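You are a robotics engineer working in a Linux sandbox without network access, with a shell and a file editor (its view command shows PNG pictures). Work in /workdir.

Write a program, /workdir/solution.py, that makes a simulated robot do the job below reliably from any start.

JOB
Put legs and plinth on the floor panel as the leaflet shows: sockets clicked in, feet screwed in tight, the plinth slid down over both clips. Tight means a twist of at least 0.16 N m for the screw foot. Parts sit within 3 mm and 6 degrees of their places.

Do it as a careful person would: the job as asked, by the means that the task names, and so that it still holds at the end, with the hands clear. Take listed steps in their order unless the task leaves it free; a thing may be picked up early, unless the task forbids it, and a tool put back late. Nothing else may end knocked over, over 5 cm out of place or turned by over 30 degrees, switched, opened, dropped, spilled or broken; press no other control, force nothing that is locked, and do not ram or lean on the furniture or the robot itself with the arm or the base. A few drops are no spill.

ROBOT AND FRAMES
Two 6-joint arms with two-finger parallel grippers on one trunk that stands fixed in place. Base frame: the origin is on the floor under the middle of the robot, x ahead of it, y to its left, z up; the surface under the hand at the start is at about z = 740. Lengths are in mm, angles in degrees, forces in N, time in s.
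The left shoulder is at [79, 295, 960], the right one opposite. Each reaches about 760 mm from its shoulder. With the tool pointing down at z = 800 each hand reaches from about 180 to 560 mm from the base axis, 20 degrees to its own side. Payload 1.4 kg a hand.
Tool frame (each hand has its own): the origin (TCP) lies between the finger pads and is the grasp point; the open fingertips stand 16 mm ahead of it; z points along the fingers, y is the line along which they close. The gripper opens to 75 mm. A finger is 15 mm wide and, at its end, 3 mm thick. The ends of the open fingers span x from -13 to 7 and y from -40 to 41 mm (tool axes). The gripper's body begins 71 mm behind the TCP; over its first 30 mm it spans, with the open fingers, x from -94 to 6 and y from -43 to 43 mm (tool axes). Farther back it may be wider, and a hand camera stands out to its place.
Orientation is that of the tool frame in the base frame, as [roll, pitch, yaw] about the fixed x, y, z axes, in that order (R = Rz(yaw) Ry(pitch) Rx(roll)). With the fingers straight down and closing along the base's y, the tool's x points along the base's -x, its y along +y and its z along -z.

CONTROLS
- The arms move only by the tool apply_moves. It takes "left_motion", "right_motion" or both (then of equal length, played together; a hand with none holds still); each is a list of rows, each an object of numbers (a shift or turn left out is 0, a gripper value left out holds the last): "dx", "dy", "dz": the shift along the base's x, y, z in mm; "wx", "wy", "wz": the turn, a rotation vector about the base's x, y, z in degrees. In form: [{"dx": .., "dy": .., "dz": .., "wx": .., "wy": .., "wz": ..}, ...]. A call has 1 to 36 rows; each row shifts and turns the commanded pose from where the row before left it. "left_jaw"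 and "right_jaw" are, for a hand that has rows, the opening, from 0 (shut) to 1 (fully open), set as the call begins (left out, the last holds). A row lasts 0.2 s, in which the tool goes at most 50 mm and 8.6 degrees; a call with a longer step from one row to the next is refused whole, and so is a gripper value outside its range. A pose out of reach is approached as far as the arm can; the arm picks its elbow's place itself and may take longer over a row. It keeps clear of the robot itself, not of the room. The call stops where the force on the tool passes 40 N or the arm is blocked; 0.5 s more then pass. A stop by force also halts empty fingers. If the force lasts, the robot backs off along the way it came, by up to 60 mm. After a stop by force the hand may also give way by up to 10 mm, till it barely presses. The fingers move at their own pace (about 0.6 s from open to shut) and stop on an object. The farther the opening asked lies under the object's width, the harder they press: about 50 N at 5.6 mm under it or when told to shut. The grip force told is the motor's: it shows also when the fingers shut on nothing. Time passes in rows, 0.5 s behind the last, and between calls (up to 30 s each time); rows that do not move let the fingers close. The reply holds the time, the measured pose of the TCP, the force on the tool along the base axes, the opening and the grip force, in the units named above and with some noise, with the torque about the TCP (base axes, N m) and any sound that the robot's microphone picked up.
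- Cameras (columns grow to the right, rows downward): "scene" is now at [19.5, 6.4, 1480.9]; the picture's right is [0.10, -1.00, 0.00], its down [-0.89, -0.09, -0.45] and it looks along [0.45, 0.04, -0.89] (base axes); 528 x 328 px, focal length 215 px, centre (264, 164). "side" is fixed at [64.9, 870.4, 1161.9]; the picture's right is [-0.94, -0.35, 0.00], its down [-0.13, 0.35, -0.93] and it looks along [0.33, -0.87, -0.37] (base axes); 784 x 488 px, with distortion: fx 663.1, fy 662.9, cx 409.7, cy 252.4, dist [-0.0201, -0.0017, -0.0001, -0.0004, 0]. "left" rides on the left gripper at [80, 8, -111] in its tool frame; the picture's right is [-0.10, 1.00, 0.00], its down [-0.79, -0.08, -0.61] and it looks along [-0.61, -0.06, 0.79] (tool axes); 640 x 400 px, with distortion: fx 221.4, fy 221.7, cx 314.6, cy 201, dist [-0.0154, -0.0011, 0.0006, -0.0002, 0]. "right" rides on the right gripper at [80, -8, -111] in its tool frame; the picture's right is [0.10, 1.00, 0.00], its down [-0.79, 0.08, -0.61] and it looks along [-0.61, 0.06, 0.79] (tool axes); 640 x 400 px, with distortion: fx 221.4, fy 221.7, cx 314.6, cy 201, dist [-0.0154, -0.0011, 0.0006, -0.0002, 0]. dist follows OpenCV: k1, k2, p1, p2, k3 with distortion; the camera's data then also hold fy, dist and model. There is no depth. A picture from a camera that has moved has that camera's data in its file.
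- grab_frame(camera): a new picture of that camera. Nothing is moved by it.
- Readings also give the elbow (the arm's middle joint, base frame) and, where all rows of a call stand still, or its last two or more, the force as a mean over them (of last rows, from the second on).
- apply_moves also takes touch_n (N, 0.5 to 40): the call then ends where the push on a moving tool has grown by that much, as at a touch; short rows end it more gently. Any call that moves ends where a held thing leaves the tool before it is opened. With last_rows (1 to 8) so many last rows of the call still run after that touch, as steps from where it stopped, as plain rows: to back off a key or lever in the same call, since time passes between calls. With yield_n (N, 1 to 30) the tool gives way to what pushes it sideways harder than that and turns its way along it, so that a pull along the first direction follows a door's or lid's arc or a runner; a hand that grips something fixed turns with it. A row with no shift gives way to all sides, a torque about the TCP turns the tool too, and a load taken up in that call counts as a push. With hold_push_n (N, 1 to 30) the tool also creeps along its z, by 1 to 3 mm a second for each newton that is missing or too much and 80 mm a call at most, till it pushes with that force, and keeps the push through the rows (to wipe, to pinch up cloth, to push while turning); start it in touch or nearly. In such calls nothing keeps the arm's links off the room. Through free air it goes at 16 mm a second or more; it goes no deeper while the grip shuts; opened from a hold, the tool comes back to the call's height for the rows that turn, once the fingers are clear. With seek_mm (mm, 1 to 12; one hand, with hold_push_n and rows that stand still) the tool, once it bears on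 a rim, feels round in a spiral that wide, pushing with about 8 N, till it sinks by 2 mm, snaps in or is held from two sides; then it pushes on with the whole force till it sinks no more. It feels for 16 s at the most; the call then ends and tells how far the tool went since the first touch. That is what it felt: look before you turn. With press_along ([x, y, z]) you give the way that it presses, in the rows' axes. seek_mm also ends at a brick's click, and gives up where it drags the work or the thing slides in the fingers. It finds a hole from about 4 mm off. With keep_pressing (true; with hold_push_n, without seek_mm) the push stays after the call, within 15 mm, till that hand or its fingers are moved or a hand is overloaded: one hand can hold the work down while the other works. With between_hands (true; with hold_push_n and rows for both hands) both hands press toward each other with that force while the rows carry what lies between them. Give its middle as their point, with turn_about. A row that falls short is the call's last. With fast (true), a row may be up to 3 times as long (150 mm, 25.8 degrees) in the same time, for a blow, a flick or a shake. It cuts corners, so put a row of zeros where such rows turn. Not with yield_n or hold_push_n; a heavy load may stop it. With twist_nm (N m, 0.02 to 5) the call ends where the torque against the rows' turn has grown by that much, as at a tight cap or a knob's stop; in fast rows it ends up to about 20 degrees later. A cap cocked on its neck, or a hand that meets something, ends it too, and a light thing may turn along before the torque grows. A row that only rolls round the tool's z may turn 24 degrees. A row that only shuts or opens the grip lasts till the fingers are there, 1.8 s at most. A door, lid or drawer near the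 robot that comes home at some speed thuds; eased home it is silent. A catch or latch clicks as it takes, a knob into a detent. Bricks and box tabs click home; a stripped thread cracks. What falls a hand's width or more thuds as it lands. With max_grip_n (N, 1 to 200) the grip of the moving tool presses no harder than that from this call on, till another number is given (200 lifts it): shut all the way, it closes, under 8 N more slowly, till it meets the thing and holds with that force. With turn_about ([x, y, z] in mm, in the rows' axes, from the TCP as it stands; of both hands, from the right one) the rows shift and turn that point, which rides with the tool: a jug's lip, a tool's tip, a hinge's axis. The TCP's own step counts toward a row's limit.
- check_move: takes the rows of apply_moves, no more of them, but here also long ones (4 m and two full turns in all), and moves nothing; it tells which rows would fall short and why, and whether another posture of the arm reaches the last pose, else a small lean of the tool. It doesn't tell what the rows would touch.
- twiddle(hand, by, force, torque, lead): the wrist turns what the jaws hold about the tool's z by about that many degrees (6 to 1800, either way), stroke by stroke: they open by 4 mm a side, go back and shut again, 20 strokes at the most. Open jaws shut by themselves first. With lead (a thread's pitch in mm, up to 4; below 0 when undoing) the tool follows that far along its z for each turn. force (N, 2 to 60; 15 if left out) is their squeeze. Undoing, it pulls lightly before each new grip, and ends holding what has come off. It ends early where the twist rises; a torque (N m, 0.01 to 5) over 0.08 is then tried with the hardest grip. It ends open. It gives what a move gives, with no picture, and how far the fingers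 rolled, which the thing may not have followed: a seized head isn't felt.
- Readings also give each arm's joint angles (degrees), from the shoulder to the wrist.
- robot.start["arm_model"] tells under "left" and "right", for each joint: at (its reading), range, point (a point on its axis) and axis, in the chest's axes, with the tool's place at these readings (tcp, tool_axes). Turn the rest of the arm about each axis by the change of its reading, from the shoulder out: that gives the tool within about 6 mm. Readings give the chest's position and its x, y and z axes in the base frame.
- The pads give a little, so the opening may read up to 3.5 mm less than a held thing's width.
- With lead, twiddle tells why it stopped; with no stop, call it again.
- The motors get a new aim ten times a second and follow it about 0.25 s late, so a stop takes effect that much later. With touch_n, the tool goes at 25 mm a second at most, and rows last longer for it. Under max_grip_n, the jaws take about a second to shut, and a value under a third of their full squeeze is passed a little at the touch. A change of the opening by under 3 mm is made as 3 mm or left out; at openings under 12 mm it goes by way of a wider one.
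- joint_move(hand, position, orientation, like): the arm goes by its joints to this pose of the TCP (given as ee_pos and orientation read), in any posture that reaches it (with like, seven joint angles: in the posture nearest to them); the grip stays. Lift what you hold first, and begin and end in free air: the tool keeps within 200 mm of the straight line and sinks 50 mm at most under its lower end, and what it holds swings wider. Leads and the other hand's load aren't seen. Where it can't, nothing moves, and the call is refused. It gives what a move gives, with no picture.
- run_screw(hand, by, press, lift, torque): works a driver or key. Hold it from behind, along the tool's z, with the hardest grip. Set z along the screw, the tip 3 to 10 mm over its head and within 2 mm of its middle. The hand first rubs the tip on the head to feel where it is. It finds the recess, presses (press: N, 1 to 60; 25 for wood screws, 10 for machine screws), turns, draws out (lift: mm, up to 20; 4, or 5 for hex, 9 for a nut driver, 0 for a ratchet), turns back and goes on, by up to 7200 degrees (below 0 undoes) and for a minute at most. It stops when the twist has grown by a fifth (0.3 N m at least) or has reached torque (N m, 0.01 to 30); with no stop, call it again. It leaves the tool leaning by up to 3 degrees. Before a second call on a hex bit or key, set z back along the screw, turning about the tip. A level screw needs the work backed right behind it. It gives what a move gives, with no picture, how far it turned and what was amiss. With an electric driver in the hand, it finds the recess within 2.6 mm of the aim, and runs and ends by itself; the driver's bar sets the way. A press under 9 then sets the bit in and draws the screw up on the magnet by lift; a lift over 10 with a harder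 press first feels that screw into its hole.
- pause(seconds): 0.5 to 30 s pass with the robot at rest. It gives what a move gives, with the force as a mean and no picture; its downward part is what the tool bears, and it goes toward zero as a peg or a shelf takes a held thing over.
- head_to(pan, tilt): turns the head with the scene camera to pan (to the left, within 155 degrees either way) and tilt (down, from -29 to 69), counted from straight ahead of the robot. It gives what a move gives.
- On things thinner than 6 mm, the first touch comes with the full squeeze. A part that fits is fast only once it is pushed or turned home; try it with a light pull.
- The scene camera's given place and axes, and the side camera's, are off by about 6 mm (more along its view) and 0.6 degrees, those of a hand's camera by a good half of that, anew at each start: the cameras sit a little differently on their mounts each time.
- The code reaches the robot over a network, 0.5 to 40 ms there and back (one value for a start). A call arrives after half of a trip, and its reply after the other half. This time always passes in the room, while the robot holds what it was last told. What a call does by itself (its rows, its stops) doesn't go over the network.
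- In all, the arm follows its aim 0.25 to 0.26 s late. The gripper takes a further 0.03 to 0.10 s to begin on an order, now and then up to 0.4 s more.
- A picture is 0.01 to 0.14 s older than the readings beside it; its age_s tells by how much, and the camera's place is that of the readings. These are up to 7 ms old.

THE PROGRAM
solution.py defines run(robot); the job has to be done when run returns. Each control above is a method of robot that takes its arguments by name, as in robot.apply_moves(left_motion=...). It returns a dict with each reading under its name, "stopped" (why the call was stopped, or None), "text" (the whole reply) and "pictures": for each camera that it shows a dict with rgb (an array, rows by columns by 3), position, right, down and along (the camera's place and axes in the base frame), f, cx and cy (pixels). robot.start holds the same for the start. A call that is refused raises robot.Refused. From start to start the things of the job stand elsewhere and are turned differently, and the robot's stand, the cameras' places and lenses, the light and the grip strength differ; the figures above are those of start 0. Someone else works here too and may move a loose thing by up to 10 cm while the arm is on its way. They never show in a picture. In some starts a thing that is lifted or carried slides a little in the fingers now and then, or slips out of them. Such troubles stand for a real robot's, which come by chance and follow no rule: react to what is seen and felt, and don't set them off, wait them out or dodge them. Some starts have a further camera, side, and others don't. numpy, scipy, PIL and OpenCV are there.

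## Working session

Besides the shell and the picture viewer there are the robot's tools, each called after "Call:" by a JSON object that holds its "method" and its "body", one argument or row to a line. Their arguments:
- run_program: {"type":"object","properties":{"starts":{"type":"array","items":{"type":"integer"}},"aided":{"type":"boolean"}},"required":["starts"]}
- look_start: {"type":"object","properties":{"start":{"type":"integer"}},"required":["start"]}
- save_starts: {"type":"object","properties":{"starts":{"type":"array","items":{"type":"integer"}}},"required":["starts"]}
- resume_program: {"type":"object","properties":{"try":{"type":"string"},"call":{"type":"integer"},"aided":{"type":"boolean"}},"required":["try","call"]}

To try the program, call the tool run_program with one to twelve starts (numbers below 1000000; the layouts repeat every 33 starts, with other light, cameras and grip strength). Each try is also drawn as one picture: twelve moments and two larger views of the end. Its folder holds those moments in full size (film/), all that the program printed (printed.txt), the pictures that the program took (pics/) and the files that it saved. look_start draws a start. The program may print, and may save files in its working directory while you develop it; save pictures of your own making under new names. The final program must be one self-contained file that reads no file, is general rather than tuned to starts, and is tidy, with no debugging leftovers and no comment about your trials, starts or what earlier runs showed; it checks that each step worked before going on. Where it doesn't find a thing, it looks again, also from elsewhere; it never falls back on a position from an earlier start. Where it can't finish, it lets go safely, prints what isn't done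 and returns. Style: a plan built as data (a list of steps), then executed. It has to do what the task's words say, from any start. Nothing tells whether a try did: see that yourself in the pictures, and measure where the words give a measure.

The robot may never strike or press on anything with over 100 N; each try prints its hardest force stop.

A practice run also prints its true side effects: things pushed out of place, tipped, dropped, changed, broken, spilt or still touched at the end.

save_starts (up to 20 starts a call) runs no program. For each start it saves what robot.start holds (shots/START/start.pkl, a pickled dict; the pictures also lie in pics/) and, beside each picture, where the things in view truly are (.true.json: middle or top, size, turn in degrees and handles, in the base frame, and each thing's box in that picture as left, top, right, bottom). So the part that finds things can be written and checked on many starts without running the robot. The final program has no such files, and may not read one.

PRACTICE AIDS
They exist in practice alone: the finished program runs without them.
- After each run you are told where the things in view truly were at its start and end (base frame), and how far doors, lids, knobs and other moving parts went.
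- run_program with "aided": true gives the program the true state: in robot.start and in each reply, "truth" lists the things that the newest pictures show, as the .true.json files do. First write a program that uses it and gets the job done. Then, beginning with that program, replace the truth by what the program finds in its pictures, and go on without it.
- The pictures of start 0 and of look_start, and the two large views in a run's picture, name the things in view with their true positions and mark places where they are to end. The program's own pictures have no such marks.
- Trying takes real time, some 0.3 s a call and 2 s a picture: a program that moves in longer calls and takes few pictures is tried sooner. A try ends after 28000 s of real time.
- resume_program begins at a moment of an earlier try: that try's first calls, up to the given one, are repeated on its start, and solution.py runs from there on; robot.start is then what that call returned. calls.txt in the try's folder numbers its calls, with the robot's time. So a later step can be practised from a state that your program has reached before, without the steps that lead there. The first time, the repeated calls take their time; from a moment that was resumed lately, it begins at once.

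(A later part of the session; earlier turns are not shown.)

```bash
cd /workdir && cat src/65_bench.py src/70_holding.py
```

```text
# ---------------------------------------------------------------- knowing what is where

LOOKOUTS = ((470, 230, 930, 0, 25), (360, 230, 920, 0, 0), (260, 240, 930, 0, -12),
            (270, 450, 930, 10, -12), (370, 450, 920, 0, 0), (470, 430, 930, 0, 25))  # x, y, z, yaw, pitch
PARKING = (270, 430, 960, 20, 5)
RESTING_SPOTS = ((0, -10), (0, -85), (0, 55), (-85, -10), (85, -10))  # on the panel, between the legs
UNSEEN_THINGS = Shape([box((150, 900), (-700, 700), (700, 858))], spacing=900)
BUMP = Shape([box((-7, 7), (-7, 7), (-30, 0))], spacing=50)


def posture(arm, x, y, z, yaw, pitch):
    return arm.build.joints(shifted(pointing(yaw * arm.side, pitch), (x, y * arm.side, z)))


def leg_slots(kind, count=4):
    return [Slot(f"{kind.name} {k + 1}", kind, spot) for k, spot in enumerate(LEG_PLACES[:count])]


def centre_of(part):
    return carry(part.place, part.kind.middle)


def gap_from(kind, place, obstacles):
    return gaps(carry(place, kind.shape.points[::3])[None], obstacles)[0]


class Bench:
    """The two arms, and what is known of the panel and the parts."""

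    def __init__(self, robot):
        self.robot = robot
        self.arms = [Arm(robot, "left", 1), Arm(robot, "right", -1)]
        self.panel = self.first_panel = self.hold = None
        self.loose, self.bumps, self.setbacks = [], [], 0
        self.calibrated = self.surveyed = self.inspected = False
        self.slots = [*leg_slots(SOCKETS), *leg_slots(TUBES), *leg_slots(CLIPS, 2),
                      Slot("the plinth", PLINTHS, (0, LEG_PLACES[0][1] + TAB_END + 1.5)), *leg_slots(FEET)]

    def other(self, arm):
        return self.arms[arm is self.arms[0]]

    @property
    def parts(self):
        return self.loose + [slot.part for slot in self.slots if slot.part]

    def things(self, but=None):
        """Shapes and poses of the parts."""
        return [(part.kind.shape, part.place) for part in self.parts if part is not but]

    def obstacles(self, but=None, wary=False):
        """wary: things may stand where they aren't known to."""
        obstacles = [(BASE_PLATE, pose()), *self.bumps, *self.things(but)]
        if self.panel is not None:
            obstacles += [(PANEL, self.panel), (LEAFLET, pose((self.first_panel[0, 3] + 230, self.first_panel[1, 3], 0)))]
        return obstacles + [(UNSEEN_THINGS, pose())] * wary

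    def missing(self):
        counts = {kind: kind.count - sum(part.kind is kind for part in self.parts) for kind in KINDS}
        return {kind: count for kind, count in counts.items() if count}

    def entered_by(self, part):
        return [slot for slot in self.slots if slot.kind is part.kind and slot.has_entered(self.panel, part.place)]

    def in_the_way(self, slot):
        room = [(slot.kind.shape, slot.poses(self.panel)[0])]
        return [part for part in self.loose if not self.entered_by(part) and gap_from(part.kind, part.place, room) < 14]

    def unseat(self, slot):
        self.loose.append(slot.part)
        slot.part, slot.fast = None, False

    # -- moving empty hands

    def go(self, arm, joints, opening=FULL_OPENING, wary=False):
        travel(arm, joints, self.obstacles(wary=wary) + body_of(self.other(arm)), opening)

    def park(self, arm, wary=False):
        goal = posture(arm, *PARKING)
        if np.abs(arm.aim - goal).max() > 2:
            self.go(arm, goal, wary=wary)

    def watch(self, arm, marks, facing):
        """Post a hand where its camera sees what the other is doing."""
        postures = viewpoints(arm, marks, self.obstacles() + body_of(self.other(arm)), 1, facing)
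        if not postures:
            raise Setback("there is no room for the second hand's camera")
        self.go(arm, postures[0])

    def pictures(self, arm, postures):
        self.park(self.other(arm), wary=True)
        for joints in postures:
            self.go(arm, joints, wary=True)
            yield arm.look()

    def pictures_of(self, arm, marks, count, pool):
        return self.pictures(arm, viewpoints(arm, marks, self.obstacles(wary=True), count, pool=pool, seed=self.setbacks))

    def lookout_pictures(self, arm):
        """Pictures of the table on the arm's side; after each setback, from somewhat other places."""
        spread = np.array([25, 45, 0, 20, 4]) * bool(self.setbacks)
        lookouts = LOOKOUTS + np.random.default_rng(self.setbacks).uniform(-spread, spread, (len(LOOKOUTS), 5))
        postures = [posture(arm, *lookout) for lookout in lookouts]
        return list(self.pictures(arm, [joints for joints in postures if joint_room(joints) > 1]))

    # -- the panel

    def calibrate(self):
        """Find the panel, and by it the errors of both arms. Gives the pictures that were taken."""
        for arm in self.arms:
            self.park(arm, wary=True)
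        for pan, tilt in ((0, 62), (12, 55), (-12, 68)):
            self.robot.head_to(pan=pan - 3 * self.setbacks, tilt=tilt - 2 * self.setbacks)
            panel = find_panel(View(self.robot.grab_frame(camera="scene")["pictures"]["scene"]))
            if panel is not None:
                break
        else:
            raise Setback("the floor panel wasn't found")
        self.panel = self.first_panel = panel
        calibration, views = Calibration(self.arms, panel), []
        for arm in self.arms:
            sighted = 0
            for count in (8, 13):
                if sighted < 6:
                    for view in self.pictures_of(arm, carry(calibration.panel, PANEL_MARKS), count, 0.25):
                        sighted += bool(calibration.add(view))
                        views.append(view)
            if sighted < 6:
                raise Setback(f"the {arm.name} hand's camera didn't make out the floor panel")
            views += self.lookout_pictures(arm)
        self.panel = self.first_panel = calibration.panel
        for view in views:
            view.arm.place_camera(view)
        for arm in self.arms:
            arm.white = panel_white([view for view in views if view.arm is arm], self.panel)
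        self.calibrated = True
        return views

    def move_panel(self, seen):
        panel = pose((*seen[:2, 3], PANEL_Z), (0, 0, heading(seen[:, 0])))
        for slot in self.slots:
            if slot.part:
                slot.part.place = panel @ inverse(self.panel) @ slot.part.place
        self.panel = panel

    def measure_panel(self, view):
        """The panel's pose as one picture has it: what is left of the arm's errors shifts it as it does all else there."""
        seen = see_panel(self.panel, [view], self.things())
        if seen is None:
            raise Setback("the floor panel isn't where it was")
        self.move_panel(seen)
        return seen

    # -- the parts

    def confirm(self, part, views, least=0.42, spread=1.0):
        """Refine a loose part's pose by pictures. Tells whether it is there."""
        kind = part.kind
        slack = spread * np.array((4, 4, 2.5, 1, 1, 2) if kind is PLINTHS else (4, 4, 2.5, 3, 3, 20 if kind is TUBES else 6))
        guesses = look_alikes(kind, part.place)
        for slot in self.entered_by(part):
            depth = part.place[2, 3] - slot.poses(self.panel)[0][2, 3]
            guesses = [raised(part.place, -fall) for fall in np.arange(0, max(depth, 0) + 6, 6)]
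        fits = [locate(kind.shape, guess, views, doubt(slack, guess), self.things(part)) for guess in guesses]
        fit = max(fits, key=lambda f: f.support + 0.03 * (f is fits[0]))
        there = fit.support > least and fit.seen > 15 and contour_score(kind, fit.place[None], views, 2.5)[0] > 0.12
        if there:
            part.place = fit.place
        return there

    def sits(self, slot, views, panel, leeway):
        """Whether the slot's part is in its place, for all that the pictures show."""
        kind, seat = slot.kind, slot.nearest(panel, slot.part.place)
        slack = (2, 2, 2, 0.7, 0.7, 0.7) if kind is PLINTHS else (2.5, 2.5, 3.5, 2, 2, 4)
        fit = locate(kind.shape, seat, views, doubt(slack, seat), self.things(slot.part))
        return fit.seen < 25 or (fit.support > 0.35 / leeway and slot.holds(seat, fit.place, leeway))

    def check(self, slot, arm):
        """See that a part which has been let go sits as it should."""
        view = arm.look()
        if not self.sits(slot, [view], self.measure_panel(view), 1 + slot.fast + 0.25 * slot.doubts):
            slot.doubts += 1
            self.unseat(slot)
            raise Setback(f"{slot.name} doesn't sit as it should")
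        slot.part.place = slot.nearest(self.panel, slot.part.place)

    def look_over_panel(self):
        """Find the panel again and see that the uppermost parts on it are still in. Gives the pictures."""
        views = [view for arm in self.arms for view in self.pictures_of(arm, carry(self.panel, PANEL_MARKS), 3, 0.25)]
        seen = see_panel(self.panel, views, self.things())
        seen = seek_panel(self.panel, views, []) if seen is None else seen
        if seen is None:
            raise Setback("the floor panel wasn't found again")
        self.move_panel(seen)
        for index, slot in reversed(list(enumerate(self.slots))):
            covered = any(later.part and (later.spot == slot.spot or (later.kind, slot.kind) == (PLINTHS, CLIPS))
                          for later in self.slots[index + 1:])
            screwing = slot.kind is FEET and not slot.fast
            if slot.part and not covered and not screwing and not self.sits(slot, views, seen, 2):
                self.unseat(slot)
        return views

    def find_loose(self, views):
        """Find all parts that aren't in yet; what the pictures leave unexplained is looked at from nearer."""
        self.loose = [part for part in self.loose if self.confirm(part, best_views(views, centre_of(part), 4), 0.48)]
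        visited = []
        for closer in (True, True, False):
            known = [(PANEL, self.panel), *self.things()]
            self.loose += [Part(kind, fit.place) for kind, fit, _ in find_parts(self.missing(), views, self.panel, known)]
            for kind, count in self.missing().items() if closer else ():
                spots = [spot for spot in colour_peaks(kind.colour, views, self.panel)
                         if gaps(spot[None, None], [(PANEL, self.panel), *self.things()])[0] > 8
                         and all(np.linalg.norm(spot - other) > 80 for other in visited)]
                for spot in spots[:count + 1]:
                    visited.append(spot)
                    views = views + list(self.pictures_of(self.arms[int(spot[1] < 0)], spot + ring(40, 0, 8), 2, 0.04))

    def survey(self):
        if self.calibrated:
            views = self.look_over_panel()
            views += [view for arm in self.arms[::-1] if self.loose or self.missing() for view in self.lookout_pictures(arm)]
        else:
            views = self.calibrate()
        self.find_loose(views)
        self.surveyed = True

    def inspect(self):
        self.look_over_panel()
        self.surveyed = self.inspected = not self.loose

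    # -- planning moves

    def resting_sites(self, part):
        """Where a part can be set down: on the panel, out of the way of all that is to go on it."""
        kind = part.kind
        others = self.things(part) + [(slot.kind.shape, slot.poses(self.panel)[0]) for slot in self.slots if not slot.part]
        turns = [turn(stand) for stand in kind.stands]
        spots = list(carry(self.panel, np.c_[RESTING_SPOTS, np.zeros(len(RESTING_SPOTS))]))
        if kind is TUBES and abs(tilt_of(part.place) - 90) < 20:
            axis = part.place[:3, 2]
            turns = [*turns[:1], turn(unit(np.cross(UP, axis)) * (90 - tilt_of(part.place))) @ part.place[:3, :3]]
        if kind is PLINTHS:
            others = self.things(part)
            if abs(tilt_of(part.place) - 90) < 8 and lowest(kind, part.place) < TABLE_Z + 5:
                spots.append(np.r_[centre_of(part)[:2], TABLE_Z])
        sites = []
        for spot, axes, yaw in itertools.product(spots, turns, range(0, 360, 30)):
            axes = turn(UP * (yaw + heading(self.panel[:, 0]))) @ axes
            place = pose(spot - axes @ kind.middle, axes)
            place = raised(place, spot[2] - lowest(kind, place))
            if gap_from(kind, place, others) > 20:
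                sites.append(Site(place))
        return sites

    def plan_move(self, part, ends, regrasp=True):
        """The first hop on a part's best way to one of the ends; with regrasp, also by way of rests."""
        grasps, hold = grasps_on(part.kind), self.hold
        chance = np.random.default_rng(self.setbacks).uniform(0, min(self.setbacks, 2), len(grasps.costs))
        grasps = Grasps(grasps.tools, grasps.widths, grasps.costs + chance)
        if hold:
            grasps = Grasps(np.r_[grasps.tools, [inverse(hold.inside)]], np.r_[grasps.widths, hold.width], np.r_[grasps.costs, 0])
        sites = [Site(part.place), *ends, *(self.resting_sites(part) if regrasp else ())]
        return best_move(self.arms, grasps, sites, len(ends), self.obstacles(part), hold and hold.arm) if ends else None
# ---------------------------------------------------------------- holding a part

NO_FORCE = np.zeros(3)


class Hold:
    """A part in a hand. inside is its pose in the tool's frame; caught, it is in its place and can't be carried off."""

    def __init__(self, bench, part, move):
        self.bench, self.arm, self.part, self.width = bench, move.arm, part, move.width
        self.source, inside = part.place, inverse(self.arm.tool) @ part.place
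        self.inside = shifted(inside, (0, -(inside @ move.grasp)[1, 3], 0))
        self.trim, self.caught = np.zeros(6), False

    @property
    def place(self):
        return self.arm.tool @ self.inside

    @property
    def firm(self):
        return -5.5 < self.arm.opening - self.width < 4

    def height_over(self, seat):
        return self.place[2, 3] - seat[2, 3]

    def joints_at(self, places):
        return self.arm.build.joints(places @ inverse(self.inside))

    def aim_for(self, place, force=NO_FORCE):
        """The aim that brings the part to a place, bears its weight and has it push with a force."""
        kind, joints = self.part.kind, self.joints_at(place)
        return joints + self.trim + self.arm.build.strain(joints, carry(place, kind.middle), force + UP * kind.weight)

    def play(self, path, **options):
        self.arm.play(path, **options)
        if not self.firm:
            raise Setback(f"the {self.part.kind.name} has slipped from the fingers")

    def carry_to(self, place):
        self.trim = np.zeros(6)
        load = carry(self.inside, self.part.kind.shape.points[::5])
        self.play(route(self.arm, self.aim_for(place), self.bench.obstacles(self.part), self.width, load))

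    def glide(self, place, force=NO_FORCE, mm=8):
        """Move the part straight to a place."""
        count = rows_needed(self.place, place, mm, 4)
        path = self.joints_at(np.r_[[self.place], between(self.place, place, count)])
        leads = np.linspace(self.arm.aim - path[0], self.aim_for(place, force) - path[-1], count + 1)
        self.play(eased(self.arm.aim, (path + leads)[1:]))

    def settle(self, place):
        self.arm.settle(place @ inverse(self.inside), tries=2)
        self.trim = self.trim + self.arm.aim - self.aim_for(place)

    def stir(self, place, force, swings):
        """Push the part toward a place while it swings to and fro by each of the steps in turn."""
        steps = np.concatenate([np.outer(np.sin(np.arange(1, 9) * np.pi / 4), swing) for swing in swings])
        shares = np.minimum(np.arange(1, len(steps) + 1) / 3, 1)
        middles = self.arm.aim + np.outer(shares, self.aim_for(place, force) - self.arm.aim)
        self.play(middles + self.joints_at(nudged(place, steps)) - self.joints_at(place))

    def look(self, spread=1.0, watcher=None):
        """Find how the part lies in the fingers, by the hand's own camera or the other's. Gives the picture."""
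        kind, view = self.part.kind, (watcher or self.arm).look()
        if watcher:
            self.play([self.arm.aim])
            view.covers.append((hand_shape(round(self.width)), self.arm.tool))
        tool, place = self.arm.tool, self.place
        lever = place[:3, 3] - carry(tool, (0, 0, 8))
        for width in (spread, 3):
            slack = width * np.array((3, 3, 3, 1, 2, 1) if kind is PLINTHS else (3, 1.5, 3, 2, 7, 6))
            fit = locate(kind.shape, place, [view], doubt(slack, tool, lever), self.bench.things(self.part), int(15 + 20 * width))
            if fit.support > 0.45:
                break
        if fit.support < 0.3:
            raise Setback(f"the {kind.name} can't be made out in the fingers")
        self.inside = inverse(tool) @ fit.place
        return view

    def sight(self, slot, seat, spread=1.0, watcher=None):
        """Measure the part and the panel in one picture. Gives the seat as it is seen there."""
        view = self.look(spread, watcher)
        self.part.place = self.place
        return slot.nearest(self.bench.measure_panel(view), seat)

    def let_go(self, lift=PICK_LIFT):
        arm = self.arm
        arm.relax()
        self.part.place = self.place
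        arm.set_fingers(opening_for(self.width))
        self.bench.hold = None
        withdraw(arm, lift)


def withdraw(arm, lift=PICK_LIFT):
    """Take open fingers up and away from what is between them."""
    tool = arm.aimed
    path = arm.build.joints(np.r_[between(tool, raised(tool, lift), math.ceil(lift / 12)), [hover_of(tool, lift)]])
    reachable = list(itertools.takewhile(lambda joints: joint_room(joints) > 0, path))
    arm.play(eased(arm.aim, reachable or [arm.aim]))


def come_over(bench, part, move, ends):
    """Bring a hand over a part and look at it, till the grasp that suits what is seen is at hand."""
    for _ in range(4):
        arm, tool = move.arm, part.place @ move.grasp
        bench.park(bench.other(arm))
        bench.go(arm, arm.build.joints(hover_of(tool, PICK_LIFT)), opening_for(move.width))
        if not bench.confirm(part, [arm.look()]):
            raise Setback(f"the {part.kind.name} isn't where it was")
        seen = part.place @ move.grasp
        cost = crowding(arm, seen[None], np.array([move.width]), PICK_LIFT, bench.obstacles(part))[0]
        if np.abs(step_to(tool, seen)).max() < 6 and np.isfinite(cost):
            return move
        move = bench.plan_move(part, ends)
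        if move is None:
            break
    raise Setback(f"no sure grasp on the {part.kind.name} was found")


def take(bench, part, move):
    """Come down on a part from over it, and grip it."""
    arm, tool = move.arm, part.place @ move.grasp
    arm.line(raised(tool, PICK_LIFT))
    arm.line(raised(tool, 2), 10)
    if np.linalg.norm(step_to(arm.tool, tool)[:3]) < 9:
        arm.settle(tool)
    if np.linalg.norm(step_to(arm.tool, tool)[:3]) > 4:
        tips = carry(arm.tool, np.concatenate(both_fingers(np.array([[1, 1.5, 16]]), arm.opening)))
        bench.bumps += [(BUMP, pose(tip)) for tip in tips]
        withdraw(arm)
        raise Setback(f"something is in the fingers' way to the {part.kind.name}")
    arm.set_fingers(0)
    hold = Hold(bench, part, move)
    if not hold.firm:
        arm.set_fingers(opening_for(move.width))
        withdraw(arm)
        raise Setback(f"the {part.kind.name} wasn't gripped as meant")
    bench.hold = hold
    return hold


def lift_off(hold):
    hold.glide(raised(hold.place, PICK_LIFT), mm=10)
    hold.look()
    hold.part.place = hold.place


def set_down(hold, place):
    """Stand the part at a place, let go, and see how it has come to rest."""
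    hold.carry_to(raised(place, PICK_LIFT))
    with contextlib.suppress(Setback):
        hold.look(0.5)
    hold.glide(raised(place, 8))
    hold.settle(raised(place, 8))
    hold.glide(raised(place, -1), -UP * 2, mm=4)
    hold.let_go()
    if not hold.bench.confirm(hold.part, [hold.arm.look()], spread=2):
        raise Setback(f"the {hold.part.kind.name} didn't stay where it was set down")


def fetch(bench, part, move, ends, slot=None):
    """Take a part, changing the grasp on the way as needed. Gives the hold and the end that it suits."""
    for _ in range(4):
        move = come_over(bench, part, move, ends)
        hold = take(bench, part, move)
        if move.last and slot and slot.has_entered(bench.panel, part.place):
            return hold, move.goal
        lift_off(hold)
        move = bench.plan_move(part, ends) or move
        if move.last:
            return hold, move.goal
        set_down(hold, move.goal)
        move = bench.plan_move(part, ends)
        if move is None:
            break
    raise Setback(f"no way was found to bring the {part.kind.name} to its place")


def put_aside(bench, part):
    """Move a loose part to where it is out of the way."""
    ends = bench.resting_sites(part)
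    move = bench.plan_move(part, ends, regrasp=False)
    if move is None:
        raise Setback(f"no way was found to put the {part.kind.name} aside")
    set_down(*fetch(bench, part, move, ends))
```

```bash
cd /workdir && cat src/75_fitting.py src/78_screwing.py src/80_plan.py harness.py dbg.py dev.py tr.py lg.sh mk.sh
```

```text
# ---------------------------------------------------------------- putting parts in

SEARCHES = {  # how far a part swings sideways (mm) and is turned (degrees) in each round of feeling for the way in
    SOCKETS: ((6, 0), (8, 0), (10, 0), (10, 3), (10, -3), (12, 0), (12, 5), (12, -5)),
    TUBES: ((6, 0), (7, 8), (7, -8), (8, 0), (7, 16), (7, -16), (7, 24), (7, -24), (9, 4), (9, -4)),
    CLIPS: ((6, 0), (8, 0), (10, 0), (10, 0), (12, 0), (12, 0), (14, 0)),
    FEET: ((6, 0), (8, 0), (10, 0), (10, 0), (12, 0), (12, 0)),
}
SHAKES = ((2, 0), (3, 5), (4, 8), (7, 8), (12, 5))  # push (N) and swing (mm) for a part that sticks on its way down
PRESSES = (8, 14, 19, 23, 27, 31, 35, 38)
MOST_LAG = 135  # the robot takes an arm that trails its aim by much more for blocked
PANEL_WITHIN, PANEL_DRAWN_TO = 445, 420


def choose_part(bench, slot):
    """The loose part that is easiest to bring to a slot, its first move, and the ways that it may end."""
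    kind = slot.kind
    ends = [Site(place, kind.entry + 20, pressed=kind is SOCKETS) for place in slot.poses(bench.panel)]
    parts = [part for part in bench.loose if part.kind is kind]
    parts = [part for part in parts if slot.has_entered(bench.panel, part.place)] or parts
    if not parts:
        raise Setback(f"no {kind.name} was found")
    for regrasp in (False, True):
        options = [(part, bench.plan_move(part, ends, regrasp)) for part in parts]
        options = sorted((option for option in options if option[1]), key=lambda option: option[1].cost)
        if options and (regrasp or options[0][1].cost < 2 * REGRASP_COST):
            return *options[0], ends
    raise Setback(f"no way was found to bring a {kind.name} to its place")


def cross(radius, direction):
    return [np.r_[turn(UP * angle)[:, 0] * radius, 0, 0, 0] for angle in (direction, direction + 90)]


def feel_way_in(hold, slot, seat):
    """Rest the part on what takes it and stir it about till it drops in. Gives the seat as it was felt."""
    entry = slot.kind.entry
    hold.carry_to(raised(seat, entry + 18))
    for _ in range(3):
        seat = hold.sight(slot, seat)
        hold.glide(raised(seat, entry + 7), mm=6)
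        seat = hold.sight(slot, seat, 0.4)
        hold.settle(raised(seat, entry + 4))
        hold.glide(raised(seat, entry - 3), -UP * 2.5, mm=3)
        for count, (radius, yaw) in enumerate(SEARCHES[slot.kind]):
            if hold.height_over(seat) < entry - 3:
                break
            hold.stir(raised(seat, entry - 3) @ yawed(yaw), -UP * 3, cross(radius, 34 * count))
        seat = hold.sight(slot, seat, 0.4)
        step = step_to(seat, hold.place)
        if step[2] < entry - 2 and np.hypot(*step[:2]) < 4 and tilt_of(hold.place) < 5:
            return nudged(seat, step * (1, 1, 0, 0, 0, slot.kind is not CLIPS))
        hold.glide(raised(hold.place, entry + 18 - step[2]))
    raise Setback(f"{slot.name} didn't find its way in")


def work_down(hold, seat, sideways=NO_FORCE):
    """Slide a part down to its seat, shaking it the harder the more it sticks. Tells whether it got there."""
    swings = (lambda size: [np.r_[seat[:3, 0] * size, 0, 0, 0]] * 2) if hold.part.kind is PLINTHS else (lambda size: cross(size, 0))
    level = 0
    for _ in range(25):
        (push, swing), height = SHAKES[level], hold.height_over(seat)
        lower, force = raised(seat, max(height - 14, -1)), sideways - UP * push
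        if swing:
            hold.stir(lower, force, swings(swing))
        else:
            hold.glide(lower, force, mm=5)
        level += hold.height_over(seat) > height - 2
        if hold.height_over(seat) < 1 or level == len(SHAKES) or (level > 1 and hold.height_over(seat) < 2.5):
            break
    return hold.height_over(seat) < 2.5


def true_up(hold, slot, seat, watcher=None):
    """Shift and turn a part that has play in its seat till it is seen in the middle of that."""
    for _ in range(4):
        seat = hold.sight(slot, seat, 0.4, watcher)
        step = step_to(hold.place, seat) * ((1, 1, 0, 0, 0, 0) if watcher else (0, 0, 0, 0, 0, 1))
        if np.linalg.norm(step) < 1.5:
            break
        step = np.clip(step, -5, 5)
        hold.play([hold.arm.aim + hold.joints_at(nudged(hold.place, step)) - hold.joints_at(hold.place)] * 2)
    return seat


def click_in(hold, slot, seat):
    """Press a socket ever harder till it snaps home. Tells whether it is in."""
    arm, start = hold.arm, hold.arm.joints
    strain = arm.build.strain(start, hold.place[:3, 3], -UP)
    for force in PRESSES:
        before = arm.aim
        path = joint_path(arm, [before, start + strain * force], 12, 3)
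        path = path[np.linalg.norm(arm.build.tool(path)[:, :3, 3] - arm.tool[:3, 3], axis=1) < MOST_LAG]
        arm.sounds.clear()
        try:
            hold.play(path)
        except Stopped:
            break
        if arm.sounds:
            break
    snapped = any("snap" in sound for sound in arm.sounds)
    arm.relax()
    seat = hold.sight(slot, seat, 0.4)
    return hold.height_over(seat) < (3.5 if snapped else 1.2)


def leave_in(hold, slot, watcher=None):
    """Let go of a part in its slot, and see that it stays as it should."""
    bench, part = hold.bench, hold.part
    hold.let_go(slot.kind.entry + 20)
    bench.loose.remove(part)
    slot.part = part
    bench.check(slot, watcher or hold.arm)


def put_in(bench, slot):
    hold, seat = fetch(bench, *choose_part(bench, slot), slot)
    if not slot.has_entered(bench.panel, hold.place):
        seat = feel_way_in(hold, slot, seat)
    hold.caught = True
    if slot.kind is SOCKETS:
        slot.fast = click_in(hold, slot, seat)
        if not slot.fast:
            raise Setback(f"{slot.name} didn't click in")
    else:
        work_down(hold, seat)
    if slot.kind is CLIPS:
        true_up(hold, slot, seat)
    leave_in(hold, slot)


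def hang_plinth(bench, slot):
    """Set the plinth's face against the clips' tabs and slide it down, while the other hand's camera watches."""
    hold, seat = fetch(bench, *choose_part(bench, slot), slot)
    watcher, out, entry = bench.other(hold.arm), seat[:3, 1], slot.kind.entry
    if not slot.has_entered(bench.panel, hold.place):
        hold.carry_to(shifted(seat, UP * (entry + 23) + out * 14))
    hold.part.place = hold.place
    bench.watch(watcher, carry(seat, box((-149, -105, 105, 149), (0,), (0, 30, 70))), -out)
    for _ in range(3):
        for gap, spread in ((14, 1), (4, 0.5)) if not slot.has_entered(bench.panel, hold.place) else ():
            seat = hold.sight(slot, seat, spread, watcher)
            hold.glide(shifted(seat, UP * entry + out * gap), mm=5)
            hold.settle(shifted(seat, UP * entry + out * gap))
        hold.glide(shifted(seat, UP * min(entry, hold.height_over(seat)) - out * 1.5), -out * 2.5, mm=3)
        if work_down(hold, shifted(seat, -out * 1.5), -out * 2):
            hold.glide(seat, -UP * 2, mm=3)
            seat = true_up(hold, slot, seat, watcher)
            hold.caught = slot.holds(seat, hold.place, leeway=1.3)
            if hold.caught:
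                return leave_in(hold, slot, watcher)
        hold.stir(raised(seat, entry), NO_FORCE, [np.r_[seat[:3, 0] * 5, 0, 0, 0]] * 2)
        hold.glide(shifted(seat, UP * (entry + 23) + out * 14))
    raise Setback("the plinth didn't slide down over the clips")


def draw_panel_near(bench, slot):
    """Slide the panel toward the robot by a socket that is fast in it, so that the far legs can be pressed."""
    part = slot.part
    goal = shifted(part.place, (PANEL_DRAWN_TO - bench.panel[0, 3], 0, 0))
    ends = [Site(goal, PICK_LIFT, pressed=True)]
    move = bench.plan_move(part, ends, regrasp=False)
    if move is None:
        raise Setback("no grasp was found by which to draw the panel nearer")
    hold = take(bench, part, come_over(bench, part, move, ends))
    hold.caught, start = True, hold.place
    goal = shifted(start, goal[:3, 3] - part.place[:3, 3])
    for place in [*between(start, goal, rows_needed(start, goal, 12, 5)), goal, goal]:
        aim = hold.arm.aim + hold.joints_at(nudged(hold.place, np.clip(step_to(hold.place, place), -15, 15))) - hold.arm.joints
        if np.linalg.norm(step_to(hold.arm.tool, hold.arm.build.tool(aim))[:3]) < MOST_LAG / 1.5:
            hold.play(joint_path(hold.arm, [hold.arm.aim, aim], 5, 2))
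    hold.arm.relax()
    bench.move_panel(hold.place @ inverse(start) @ bench.panel)
    hold.let_go()
    bench.surveyed = False
# ---------------------------------------------------------------- screwing feet tight

LONGEST_STROKE, TURN_PER_ROW = 160, 7
SNUG, TIGHT = 0.17, 0.48  # N m: where the quick strokes end, and where the last small steps do
DISC_WIDTH, DISC_OPENING = 54, 66


def disc_grasps(foot, pitch, yaws):
    """Tool poses with the fingertips on the rim of the disc of a foot whose origin is at that point."""
    point = foot + UP * (FOOT_HEIGHT - DISC + 3.5)
    return np.array([tool for tool, _, _ in grasps_at(point, DISC_WIDTH, 16, yaws, (pitch,), corner=5)])


@dataclass
class Stroke:
    """A hand's clockwise turn about a foot's axis, from the first yaw to the last."""

    arm: Arm
    pitch: float
    first: float
    last: float

    @property
    def yaw(self):
        middle = (self.first + self.last) / 2
        return middle + wrapped(heading(self.arm.tool[:, 1]) - 90 - middle)

    def aims(self, foot, start, end, push=0.0, sink=0.0):
        count = 1 + math.ceil(abs(end - start) / TURN_PER_ROW)
        tools = shifted(disc_grasps(foot, self.pitch, np.linspace(start, end, count)), np.linspace(0, -sink * UP, count))
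        return np.array([joints + self.arm.build.strain(joints, foot, -UP * push) for joints in self.arm.build.joints(tools)])

    def turn(self, foot, sink):
        """Turn the gripped foot as far as the stroke goes, the end in small steps. Tells whether it has got tight."""
        arm = self.arm
        try:
            arm.play(eased(arm.aim, self.aims(foot, self.first, self.last, 1.5, sink)), twist_nm=SNUG)
            return False
        except Stopped:
            arm.play([arm.aim])
        for _ in range(40):
            if arm.torque[2] > TIGHT or self.yaw < self.last:
                break
            before, after = self.aims(foot, self.yaw, self.yaw - 2)
            arm.play([arm.aim + after - before] * 2)
        return arm.torque[2] > TIGHT


def choose_stroke(bench, slot):
    yaws, options = np.arange(270, -271, -10), []
    foot = carry(bench.panel, (*slot.spot, FEET.seat - THREAD_LENGTH))
    for arm, pitch in itertools.product(bench.arms, range(-20, 51, 10)):
        tools = disc_grasps(foot, pitch, yaws)
        costs = reach_costs(arm, tools, Site(pose(foot)))
        some = np.isfinite(costs)
        costs[some] += crowding(arm, tools[some], np.full(some.sum(), DISC_WIDTH), PICK_LIFT, bench.obstacles(slot.part))
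        for length in range(3, LONGEST_STROKE // 10 + 1):
            means = np.lib.stride_tricks.sliding_window_view(costs, length + 1).mean(1)
            first = means.argmin()
            options.append((means[first] + abs(pitch + 5) / 20 + 60 / length, Stroke(arm, pitch, yaws[first], yaws[first + length])))
    cost, stroke = min(options, key=lambda option: option[0])
    if np.isinf(cost):
        raise Setback(f"{slot.name} can't be turned from anywhere")
    return stroke


def tighten(bench, slot):
    """Turn a foot stroke by stroke, following it down its thread, till the twist is well over what is asked."""
    stroke, part = choose_stroke(bench, slot), slot.part
    arm, sweep = stroke.arm, stroke.first - stroke.last
    bench.park(bench.other(arm))
    hover = hover_of(disc_grasps(part.place[:3, 3], stroke.pitch, [stroke.first])[0], PICK_LIFT)
    bench.go(arm, arm.build.joints(hover), DISC_OPENING)
    view = arm.look()
    bottom = carry(bench.measure_panel(view), (*slot.spot, FEET.seat - THREAD_LENGTH))[2]
    if not bench.confirm(part, [view]) or not slot.has_entered(bench.panel, part.place):
        bench.unseat(slot)
        raise Setback(f"{slot.name} isn't in its tube")
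    foot = part.place[:3, 3].copy()
    tool = disc_grasps(foot, stroke.pitch, [stroke.first])[0]
    arm.line(raised(tool, PICK_LIFT))
    arm.line(tool, 10)
    arm.settle(tool)
    for _ in range(math.ceil(1.7 * 360 * THREAD_LENGTH / THREAD_PITCH / sweep) + 1):
        arm.set_fingers(0)
        if abs(arm.opening - DISC_WIDTH) > 5:
            break
        sink = np.clip(foot[2] - bottom, 0, sweep * THREAD_PITCH / 360)
        slot.fast = stroke.turn(foot, sink)
        foot[2] -= sink
        part.place = pose(foot)
        arm.relax()
        if slot.fast:
            break
        arm.set_fingers(DISC_OPENING)
        arm.play(eased(arm.aim, stroke.aims(foot, stroke.yaw, stroke.first)))
    arm.set_fingers(DISC_OPENING)
    withdraw(arm)
    if not slot.fast:
        raise Setback(f"{slot.name} didn't get tight")
    bench.check(slot, arm)
# ---------------------------------------------------------------- the plan

MOST_SETBACKS, MOST_SETBACKS_A_STEP = 24, 7


@dataclass
class Step:
    name: str
    done: Callable[[], bool]
    do: Callable[[], None]
    setbacks: int = 0


def free_hands(bench):
    """Let go of what is held: where it is if it is caught there or has gone, else where it can stand."""
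    hold = bench.hold
    if hold is None:
        return
    hold.arm.relax()
    if hold.caught or not hold.firm:
        return hold.let_go()
    hold.part.place = hold.place
    withdraw(hold.arm, 20)
    move = bench.plan_move(hold.part, bench.resting_sites(hold.part), regrasp=False)
    set_down(hold, move.goal if move else hold.source)


def take_stock(bench):
    free_hands(bench)
    bench.survey()


def steps_for(bench, slot):
    steps = [
        Step(f"make room for {slot.name}", lambda: slot.part or not bench.in_the_way(slot),
             lambda: put_aside(bench, bench.in_the_way(slot)[0])),
        Step(f"put in {slot.name}", lambda: slot.part,
             lambda: (hang_plinth if slot.kind is PLINTHS else put_in)(bench, slot)),
    ]
    if slot.kind is FEET:
        steps.append(Step(f"screw {slot.name} tight", lambda: slot.fast, lambda: tighten(bench, slot)))
    return steps


def assembly_steps(bench):
    """The leaflet's steps: sockets (the nearest first), tubes, clips, plinth, feet."""
    first, *sockets = sorted(bench.slots[:SOCKETS.count], key=lambda slot: slot.poses(bench.panel)[0][0, 3])
    return [
        *steps_for(bench, first),
        Step("draw the panel within reach", lambda: bench.panel[0, 3] < PANEL_WITHIN or all(s.part for s in sockets),
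             lambda: draw_panel_near(bench, first)),
        *(step for slot in sockets + bench.slots[SOCKETS.count:] for step in steps_for(bench, slot)),
        Step("look the work over", lambda: bench.inspected, bench.inspect),
    ]


def execute(bench, plan):
    """Do the first step that isn't done, again and again. Tells whether all have got done."""
    for _ in range(3 * len(plan) + 3 * MOST_SETBACKS):
        step = next((step for step in plan if not step.done()), None)
        if step is None:
            return True
        if step.setbacks >= MOST_SETBACKS_A_STEP or bench.setbacks >= MOST_SETBACKS:
            break
        try:
            step.do()
        except (Setback, bench.robot.Refused) as trouble:
            print(f"{step.name}: {trouble}")
            step.setbacks, bench.setbacks, bench.surveyed = step.setbacks + 1, bench.setbacks + 1, False
    return False


def stand_clear(bench):
    for action in (free_hands, free_hands, lambda _: bench.hold and bench.hold.let_go(),
                   *(functools.partial(Bench.park, arm=arm, wary=True) for arm in bench.arms * 2)):
        with contextlib.suppress(Setback, bench.robot.Refused):
            action(bench)


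def run(robot):
    bench = Bench(robot)
    plan = [Step("find the panel and the parts", lambda: bench.surveyed, lambda: take_stock(bench))]
    if execute(bench, plan):
        plan += assembly_steps(bench)
        execute(bench, plan)
    stand_clear(bench)
    undone = [slot.name for slot in bench.slots if not slot.done]
    print(f"Not done: {', '.join(undone)}." if undone else "All parts are in place.")
import os, pickle, threading, time, traceback, sys, io
np.set_printoptions(precision=1, suppress=True, linewidth=200)
def watchdog(sec):
    t = threading.Timer(sec, lambda: os._exit(3)); t.daemon = True; t.start()
LOGF = []
def log(*a):
    if not LOGF: LOGF.append(open('log.txt', 'w'))
    print(*a, file=LOGF[0], flush=True)
class Spy:
    """counts calls; keeps truth"""
    def __init__(s, r): s.r = r; s.start = r.start; s.Refused = r.Refused; s.n = 0; s.pic = 0; s.t = 0; s.truth = list(r.start.get('truth') or []); s.calls = open('trace.txt', 'w')
    def __getattr__(s, k):
        f = getattr(s.r, k)
        def g(**a):
            try: d = f(**a)
            except s.Refused as e: s.n += 1; log('REFUSED', k, e); raise
            s.n += 1; s.t = d.get('time', s.t)
            if d.get('truth'): s.truth = d['truth']
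            h = 'left' if 'left_motion' in a else 'right'
            if k == 'apply_moves':
                print(s.n, s.t, h[0], len(a[h + '_motion']), {x: round(y, 2) for x, y in a.items() if 'motion' not in x} or '', d[h + '_ee_pos'], 'F', d[h + '_force'], 'T', d[h + '_torque'], 'o', d[h + '_opening'], d.get('heard') or '', d['stopped'] or '', file=s.calls, flush=True)
            if d.get('stopped') or d.get('heard'): log(f'   !! #{s.n}', d.get('stopped'), d.get('heard'))
            return d
        return g
G = globals(); SPY = []; DEPTH = [0]; VIEWS = []
NAMED = ['SOCKETS', 'TUBES', 'CLIPS', 'FEET', 'PLINTHS', 'BUMP']
CLASSES = ['Bench', 'Arm', 'Build', 'Part', 'Slot', 'Hold']
class P(pickle.Pickler):
    def persistent_id(s, o):
        if isinstance(o, Spy): return 'robot'
        if isinstance(o, (Kind, Shape)): return [n for n in NAMED if G[n] is o][0]
        if isinstance(o, type) and o.__name__ in CLASSES: return o.__name__
class U(pickle.Unpickler):
    def persistent_load(s, n): return SPY[0] if n == 'robot' else G[n]
def checkpoint(bench):
    for a in bench.arms: a.reply = {k: v for k, v in a.reply.items() if k != 'pictures'}
    P(open(f'cp{SPY[0].n}.pkl', 'wb')).dump(bench)
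def brief(x):
    if isinstance(x, np.ndarray) and x.shape == (4, 4): return f'<{x[:3, 3].round(1)} y{heading(x[:, 0]):.0f} t{tilt_of(x):.0f}>'
    if isinstance(x, Part): return f'{x.kind.name}{brief(x.place)}'
    if isinstance(x, (Slot, Arm)): return x.name
    if isinstance(x, Move):
        return f'Move({x.cost:.1f} {x.arm.name} w{x.width:.0f} at goal {turn_of(x.goal @ x.grasp @ DOWN).round()} {brief(x.goal)} {"last" if x.last else "rest"})'
    if isinstance(x, Fit): return f'Fit({x.support:.2f} n{x.seen:.0f})'
    if isinstance(x, Stroke): return f'Stroke({x.arm.name} {x.pitch} {x.first} {x.last})'
    if isinstance(x, (tuple, list)): return ' '.join(map(brief, x[:3])) if len(x) < 4 else ''
    if isinstance(x, (bool, np.bool_)) or x is None: return str(x)
    if isinstance(x, (float, int)): return f'{x:.1f}'
    return ''
def truth_near(kind, place):
    c = [t for t in SPY[0].truth if t['name'].endswith(kind.name)]
    if not c: return ''
    m = carry(place, kind.middle); t = min(c, key=lambda t: np.linalg.norm(np.array(t['centre']) - m))
    return f'TRUE d{(m - t["centre"]).round()} y{t["yaw"]:.0f} t{t["tilt"]}'
def trace(owner, name, post=None, pre=False):
    f = owner[name] if isinstance(owner, dict) else getattr(owner, name)
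    def g(*a, **k):
        ind = ' ' * DEPTH[0]; t = time.time()
        if pre: log(f'{ind}{name}(', *filter(None, map(brief, a)), f') #{SPY[0].n}'); DEPTH[0] += 1
        try: r = f(*a, **k)
        finally: DEPTH[0] -= pre
        if post: log(f'{ind}{name} #{SPY[0].n}', post(r, *a), *([f'({time.time() - t:.0f}s)'] if time.time() - t > 6 else []))
        return r
    if isinstance(owner, dict): owner[name] = g
    else: setattr(owner, name, g)
FITS = []
_locate = locate
def locate(shape, guess, *a, **k):
    f = _locate(shape, guess, *a, **k); FITS.append((shape, f, step_to(guess, f.place))); return f
def fits():
    s = ' '.join(f'{"P" if sh is PANEL else ""}{f.support:.2f}/{f.seen:.0f}{d.round().astype(int)}'.replace('  ', ' ').replace('[ ', '[') for sh, f, d in FITS[-4:]); FITS.clear(); return s
_look = Arm.look
def look(arm):
    v = _look(arm); VIEWS.append((arm.name, SPY[0].n, v.joints, v.opening)); return v
Arm.look = look
def state(h, seat): return f'e{step_to(seat, h.place).round(1)} F{h.arm.force}'
for n in ('put_in', 'hang_plinth', 'tighten', 'draw_panel_near', 'put_aside', 'free_hands', 'set_down'): trace(G, n, pre=True)
trace(G, 'choose_part', lambda r, *a: brief(r[:2]))
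trace(G, 'choose_stroke', lambda r, *a: brief(r))
trace(G, 'take', lambda h, b, p, m: f'o{h.arm.opening} e{step_to(p.place @ m.grasp, h.arm.tool).round(1)} tool {turn_of(h.arm.tool @ DOWN).round()}')
trace(G, 'lift_off', lambda r, h: fits() + ' ' + truth_near(h.part.kind, h.place))
trace(G, 'work_down', lambda r, h, seat, *a: f'{r} ' + state(h, seat))
trace(G, 'click_in', lambda r, h, slot, seat: f'{r}')
trace(Hold, 'stir', lambda r, h, place, f, sw: f'{np.linalg.norm(sw[0]):.0f} ' + state(h, place))
trace(Hold, 'sight', lambda seat, h, *a: fits() + ' ' + state(h, seat))
trace(Stroke, 'turn', lambda r, s, foot, sink: f'{r} yaw {s.yaw:.0f} z{foot[2]:.1f} tcp {s.arm.tool[:3, 3].round(1)} F{s.arm.force} T{s.arm.torque[2]:.2f}')
trace(Bench, 'confirm', lambda r, b, p, *a: f'{r} {brief(p)} {fits()} ' + truth_near(p.kind, p.place))
trace(Bench, 'sits', lambda r, b, s, v, panel, l: f'{r} {s.name} {fits()} ' + truth_near(s.kind, s.nearest(panel, s.part.place)))
trace(Bench, 'plan_move', lambda r, b, p, *a: brief(r))
trace(Bench, 'calibrate', lambda r, b: brief(b.panel))
trace(Bench, 'survey', lambda r, b: f'panel {brief(b.panel)} missing {[(k.name, n) for k, n in b.missing().items()]}' + ''.join('\n      ' + brief(p) for p in b.loose))
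_Step = Step
def Step(name, done, do):
    def do2():
        log(f'== {name} #{SPY[0].n} t={SPY[0].t} real={time.time() - T0:.0f}'); checkpoint(BENCH[0])
        if any(name.startswith(s) for s in STOP_AT): raise KeyboardInterrupt
        try: do()
        except Setback as e: log('SETBACK', e); raise
    return _Step(name, done, do2)
_Bench = Bench; BENCH = []; T0 = time.time(); RESUME = None; STOP_AT = ()
_run = run
def run(robot):
    watchdog(9000); SPY.append(Spy(robot)); spy = SPY[0]
    def make(_):
        if RESUME:
            G['Bench'] = _Bench; BENCH.append(U(open(f'/workdir/runs/{RESUME[0]}/cp{RESUME[1]}.pkl', 'rb')).load()); spy.n = RESUME[1]
        else: G['Bench'] = _Bench; BENCH.append(_Bench(spy))
        return BENCH[0]
    G['Bench'] = make
    try: _run(spy)
    except KeyboardInterrupt: pass
    except Exception: log(traceback.format_exc()); print('CRASH', traceback.format_exc()[-300:])
    log(f'END #{spy.n} t={spy.t} real={time.time() - T0:.0f}')
    pickle.dump(dict(views=VIEWS, errors=[a.build.errors for a in BENCH[0].arms], mounts=[a.build.stated_mount for a in BENCH[0].arms], white=[a.white for a in BENCH[0].arms], panel=BENCH[0].first_panel), open('views.pkl', 'wb'))
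import sys,os,glob,pickle,json
sys.path.insert(0,'/workdir')
import dev
from dev import *
import types
sys.modules.setdefault('solution',S)
class U(pickle.Unpickler):
    def persistent_load(s,n): return None if n=='robot' else getattr(S,n)
    def find_class(s,m,n): return getattr(S,n) if hasattr(S,n) and not m.startswith('numpy') else super().find_class(m,n)
def rundir(start,run='*'): return sorted(glob.glob(f'/workdir/runs/{run}_start{start}'))[-1].split('/')[-1]
def bench_at(run,n):
    cps=sorted(int(f.split('cp')[-1][:-4]) for f in glob.glob(f'/workdir/runs/{run}/cp*.pkl'))
    c=[k for k in cps if k<=n][-1]; return U(open(f'/workdir/runs/{run}/cp{c}.pkl','rb')).load()
def views(run,bench,lo=0,hi=10**9):
    st=pickle.load(open(f'/workdir/runs/{run}/views.pkl','rb')); N=[n for n,c in piclist(run) if c in('left','right')]
    N=N[len(N)-len(st['views']):]; V={}
    for (h,n,q,o),k in zip(st['views'],N):
        if lo<=n<=hi:
            v=View(picture(run,k,h)); v.joints,v.opening,v.arm,v.n,v.k=q,o,bench.arms[h=='right'],n,k; V[n]=v.arm.place_camera(v)
    return V
def full(v,items,others=(),scale=1.5,gamma=.7):
    im=(255*(v.image[...,::-1]/255)**gamma).clip(0,255).astype(np.uint8); im=cv2.resize(im,None,fx=scale,fy=scale,interpolation=cv2.INTER_CUBIC)
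    for s,T in items:
        for p in v.project(carry(T,s.points[v.open_edges(s,T,[o for o in others if o[1] is not T])])): cv2.circle(im,tuple(np.round((p+.5)*scale-.5).astype(int)),1,(0,0,255),-1)
    return np.ascontiguousarray(im[::-1,::-1])
import glob,pickle,sys,json,time,warnings
def load(upto='99'):
    g={'__name__':'sol'};import types;m=types.ModuleType('sol');sys.modules['sol']=m
    for f in sorted(glob.glob('/workdir/src/*.py')):
        if f.split('/')[-1][:2]<=upto: exec(compile(open(f).read(),f,'exec'),m.__dict__)
    return m
S=load();globals().update({k:v for k,v in S.__dict__.items() if not k.startswith('__')})
import numpy as np,cv2
np.set_printoptions(precision=2,suppress=True,linewidth=170)
from mos import mos
def draw(v,items,scale=3,pad=25,others=(),gamma=.7,size=None):
    uv=np.concatenate([v.project(carry(T,s.points[v.open_edges(s,T,others)])) for s,T in items])
    if len(uv)==0: return np.zeros((50,50,3),np.uint8)
    a=np.maximum(uv.min(0)-pad,0).astype(int);b=(uv.max(0)+pad).astype(int)
    im=(255*(v.image[a[1]:b[1],a[0]:b[0],::-1]/255)**gamma).clip(0,255).astype(np.uint8)
    if size: scale=size/max(im.shape[:2])
    im=cv2.resize(im,None,fx=scale,fy=scale,interpolation=cv2.INTER_CUBIC)
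    for p in ((uv-a+.5)*scale-.5): cv2.circle(im,(int(round(p[0])),int(round(p[1]))),1 if scale>2 else 0,(0,0,255),-1)
    return np.ascontiguousarray(im[::-1,::-1]) if v.image.shape[1]==640 else im
def picture(run,n,cam):
    d=json.load(open(f'/workdir/runs/{run}/pics/{n:03d}_{cam}.json'));d['rgb']=cv2.imread(f'/workdir/runs/{run}/pics/{n:03d}_{cam}.png')[...,::-1];return d
def load_run(run):
    import tr
    st=pickle.load(open(f'/workdir/runs/{run}/state.pkl','rb'))
    arms=[Arm.__new__(Arm),Arm.__new__(Arm)]
    for k,(a,n,s) in enumerate(zip(arms,('left','right'),(1,-1))):
        a.name,a.side=n,s;a.build=Build(s,st['mounts'][k],np.resize(np.r_[np.split(st['values'][:-3],2)[k],0,0,0,0],21))
    V=[]
    N=[n for n,c in piclist(run) if c in('left','right')]
    if len(N)>len(st['views']): N=N[-len(st['views']):] if st['views'] else []
    for (h,_,q,o),n in zip(st['views'],N):
        v=View(picture(run,n,h));v.joints,v.opening,v.arm,v.n=q,o,arms[h=='right'],n;V.append(v.arm.place_camera(v))
    return arms,st,V
def piclist(run): return sorted((int(f.split('/')[-1].split('_')[0]),f.split('_')[-1][:-4]) for f in glob.glob(f'/workdir/runs/{run}/pics/*.png') if '/000_' not in f)
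def more_views(run,arms,opening=75):
    V=[]
    for n,c in piclist(run):
        if c in('left','right'):
            a=arms[c=='right'];v=View(picture(run,n,c));v.joints=read_joints(a.side,v.stated@inverse(a.build.stated_mount));v.opening,v.arm,v.n=opening,a,n;V.append(a.place_camera(v))
    return V
def near(V,p,d=330): return [v for v in V if np.linalg.norm(v.camera[:3,3]-p)<d and v.inside(v.project(np.array(p,float))) and not v.hidden(np.array([p],float))[0]]
import json,pickle
def truth(s):
    th={}
    for c in ['scene','left','right','side']:
        try: t=json.load(open(f'/workdir/shots/{s}/pics/000_{c}.true.json'))['things']
        except: continue
        for x in t: th[(x['name'],tuple(x['centre']))]=x
    return [th[k] for k in sorted(th)]
def start(s): return pickle.load(open(f'/workdir/shots/{s}/start.pkl','rb'))
#!/bin/bash
# lg.sh START [RUN]
d=$(ls -d /workdir/runs/${2:-*}_start$1 | tail -1); sed 's/\([^ ]\)  */\1 /g; s/\[ /[/g; s/ \]/]/g; s/-0\. /0 /g; s/\. / /g; s/\.\]/]/g' $d/log.txt
#!/bin/bash
cd /workdir; (for f in src/*.py; do cat $f; echo; echo; done; cat harness.py "$@") > solution.py; python3 -m py_compile solution.py
```

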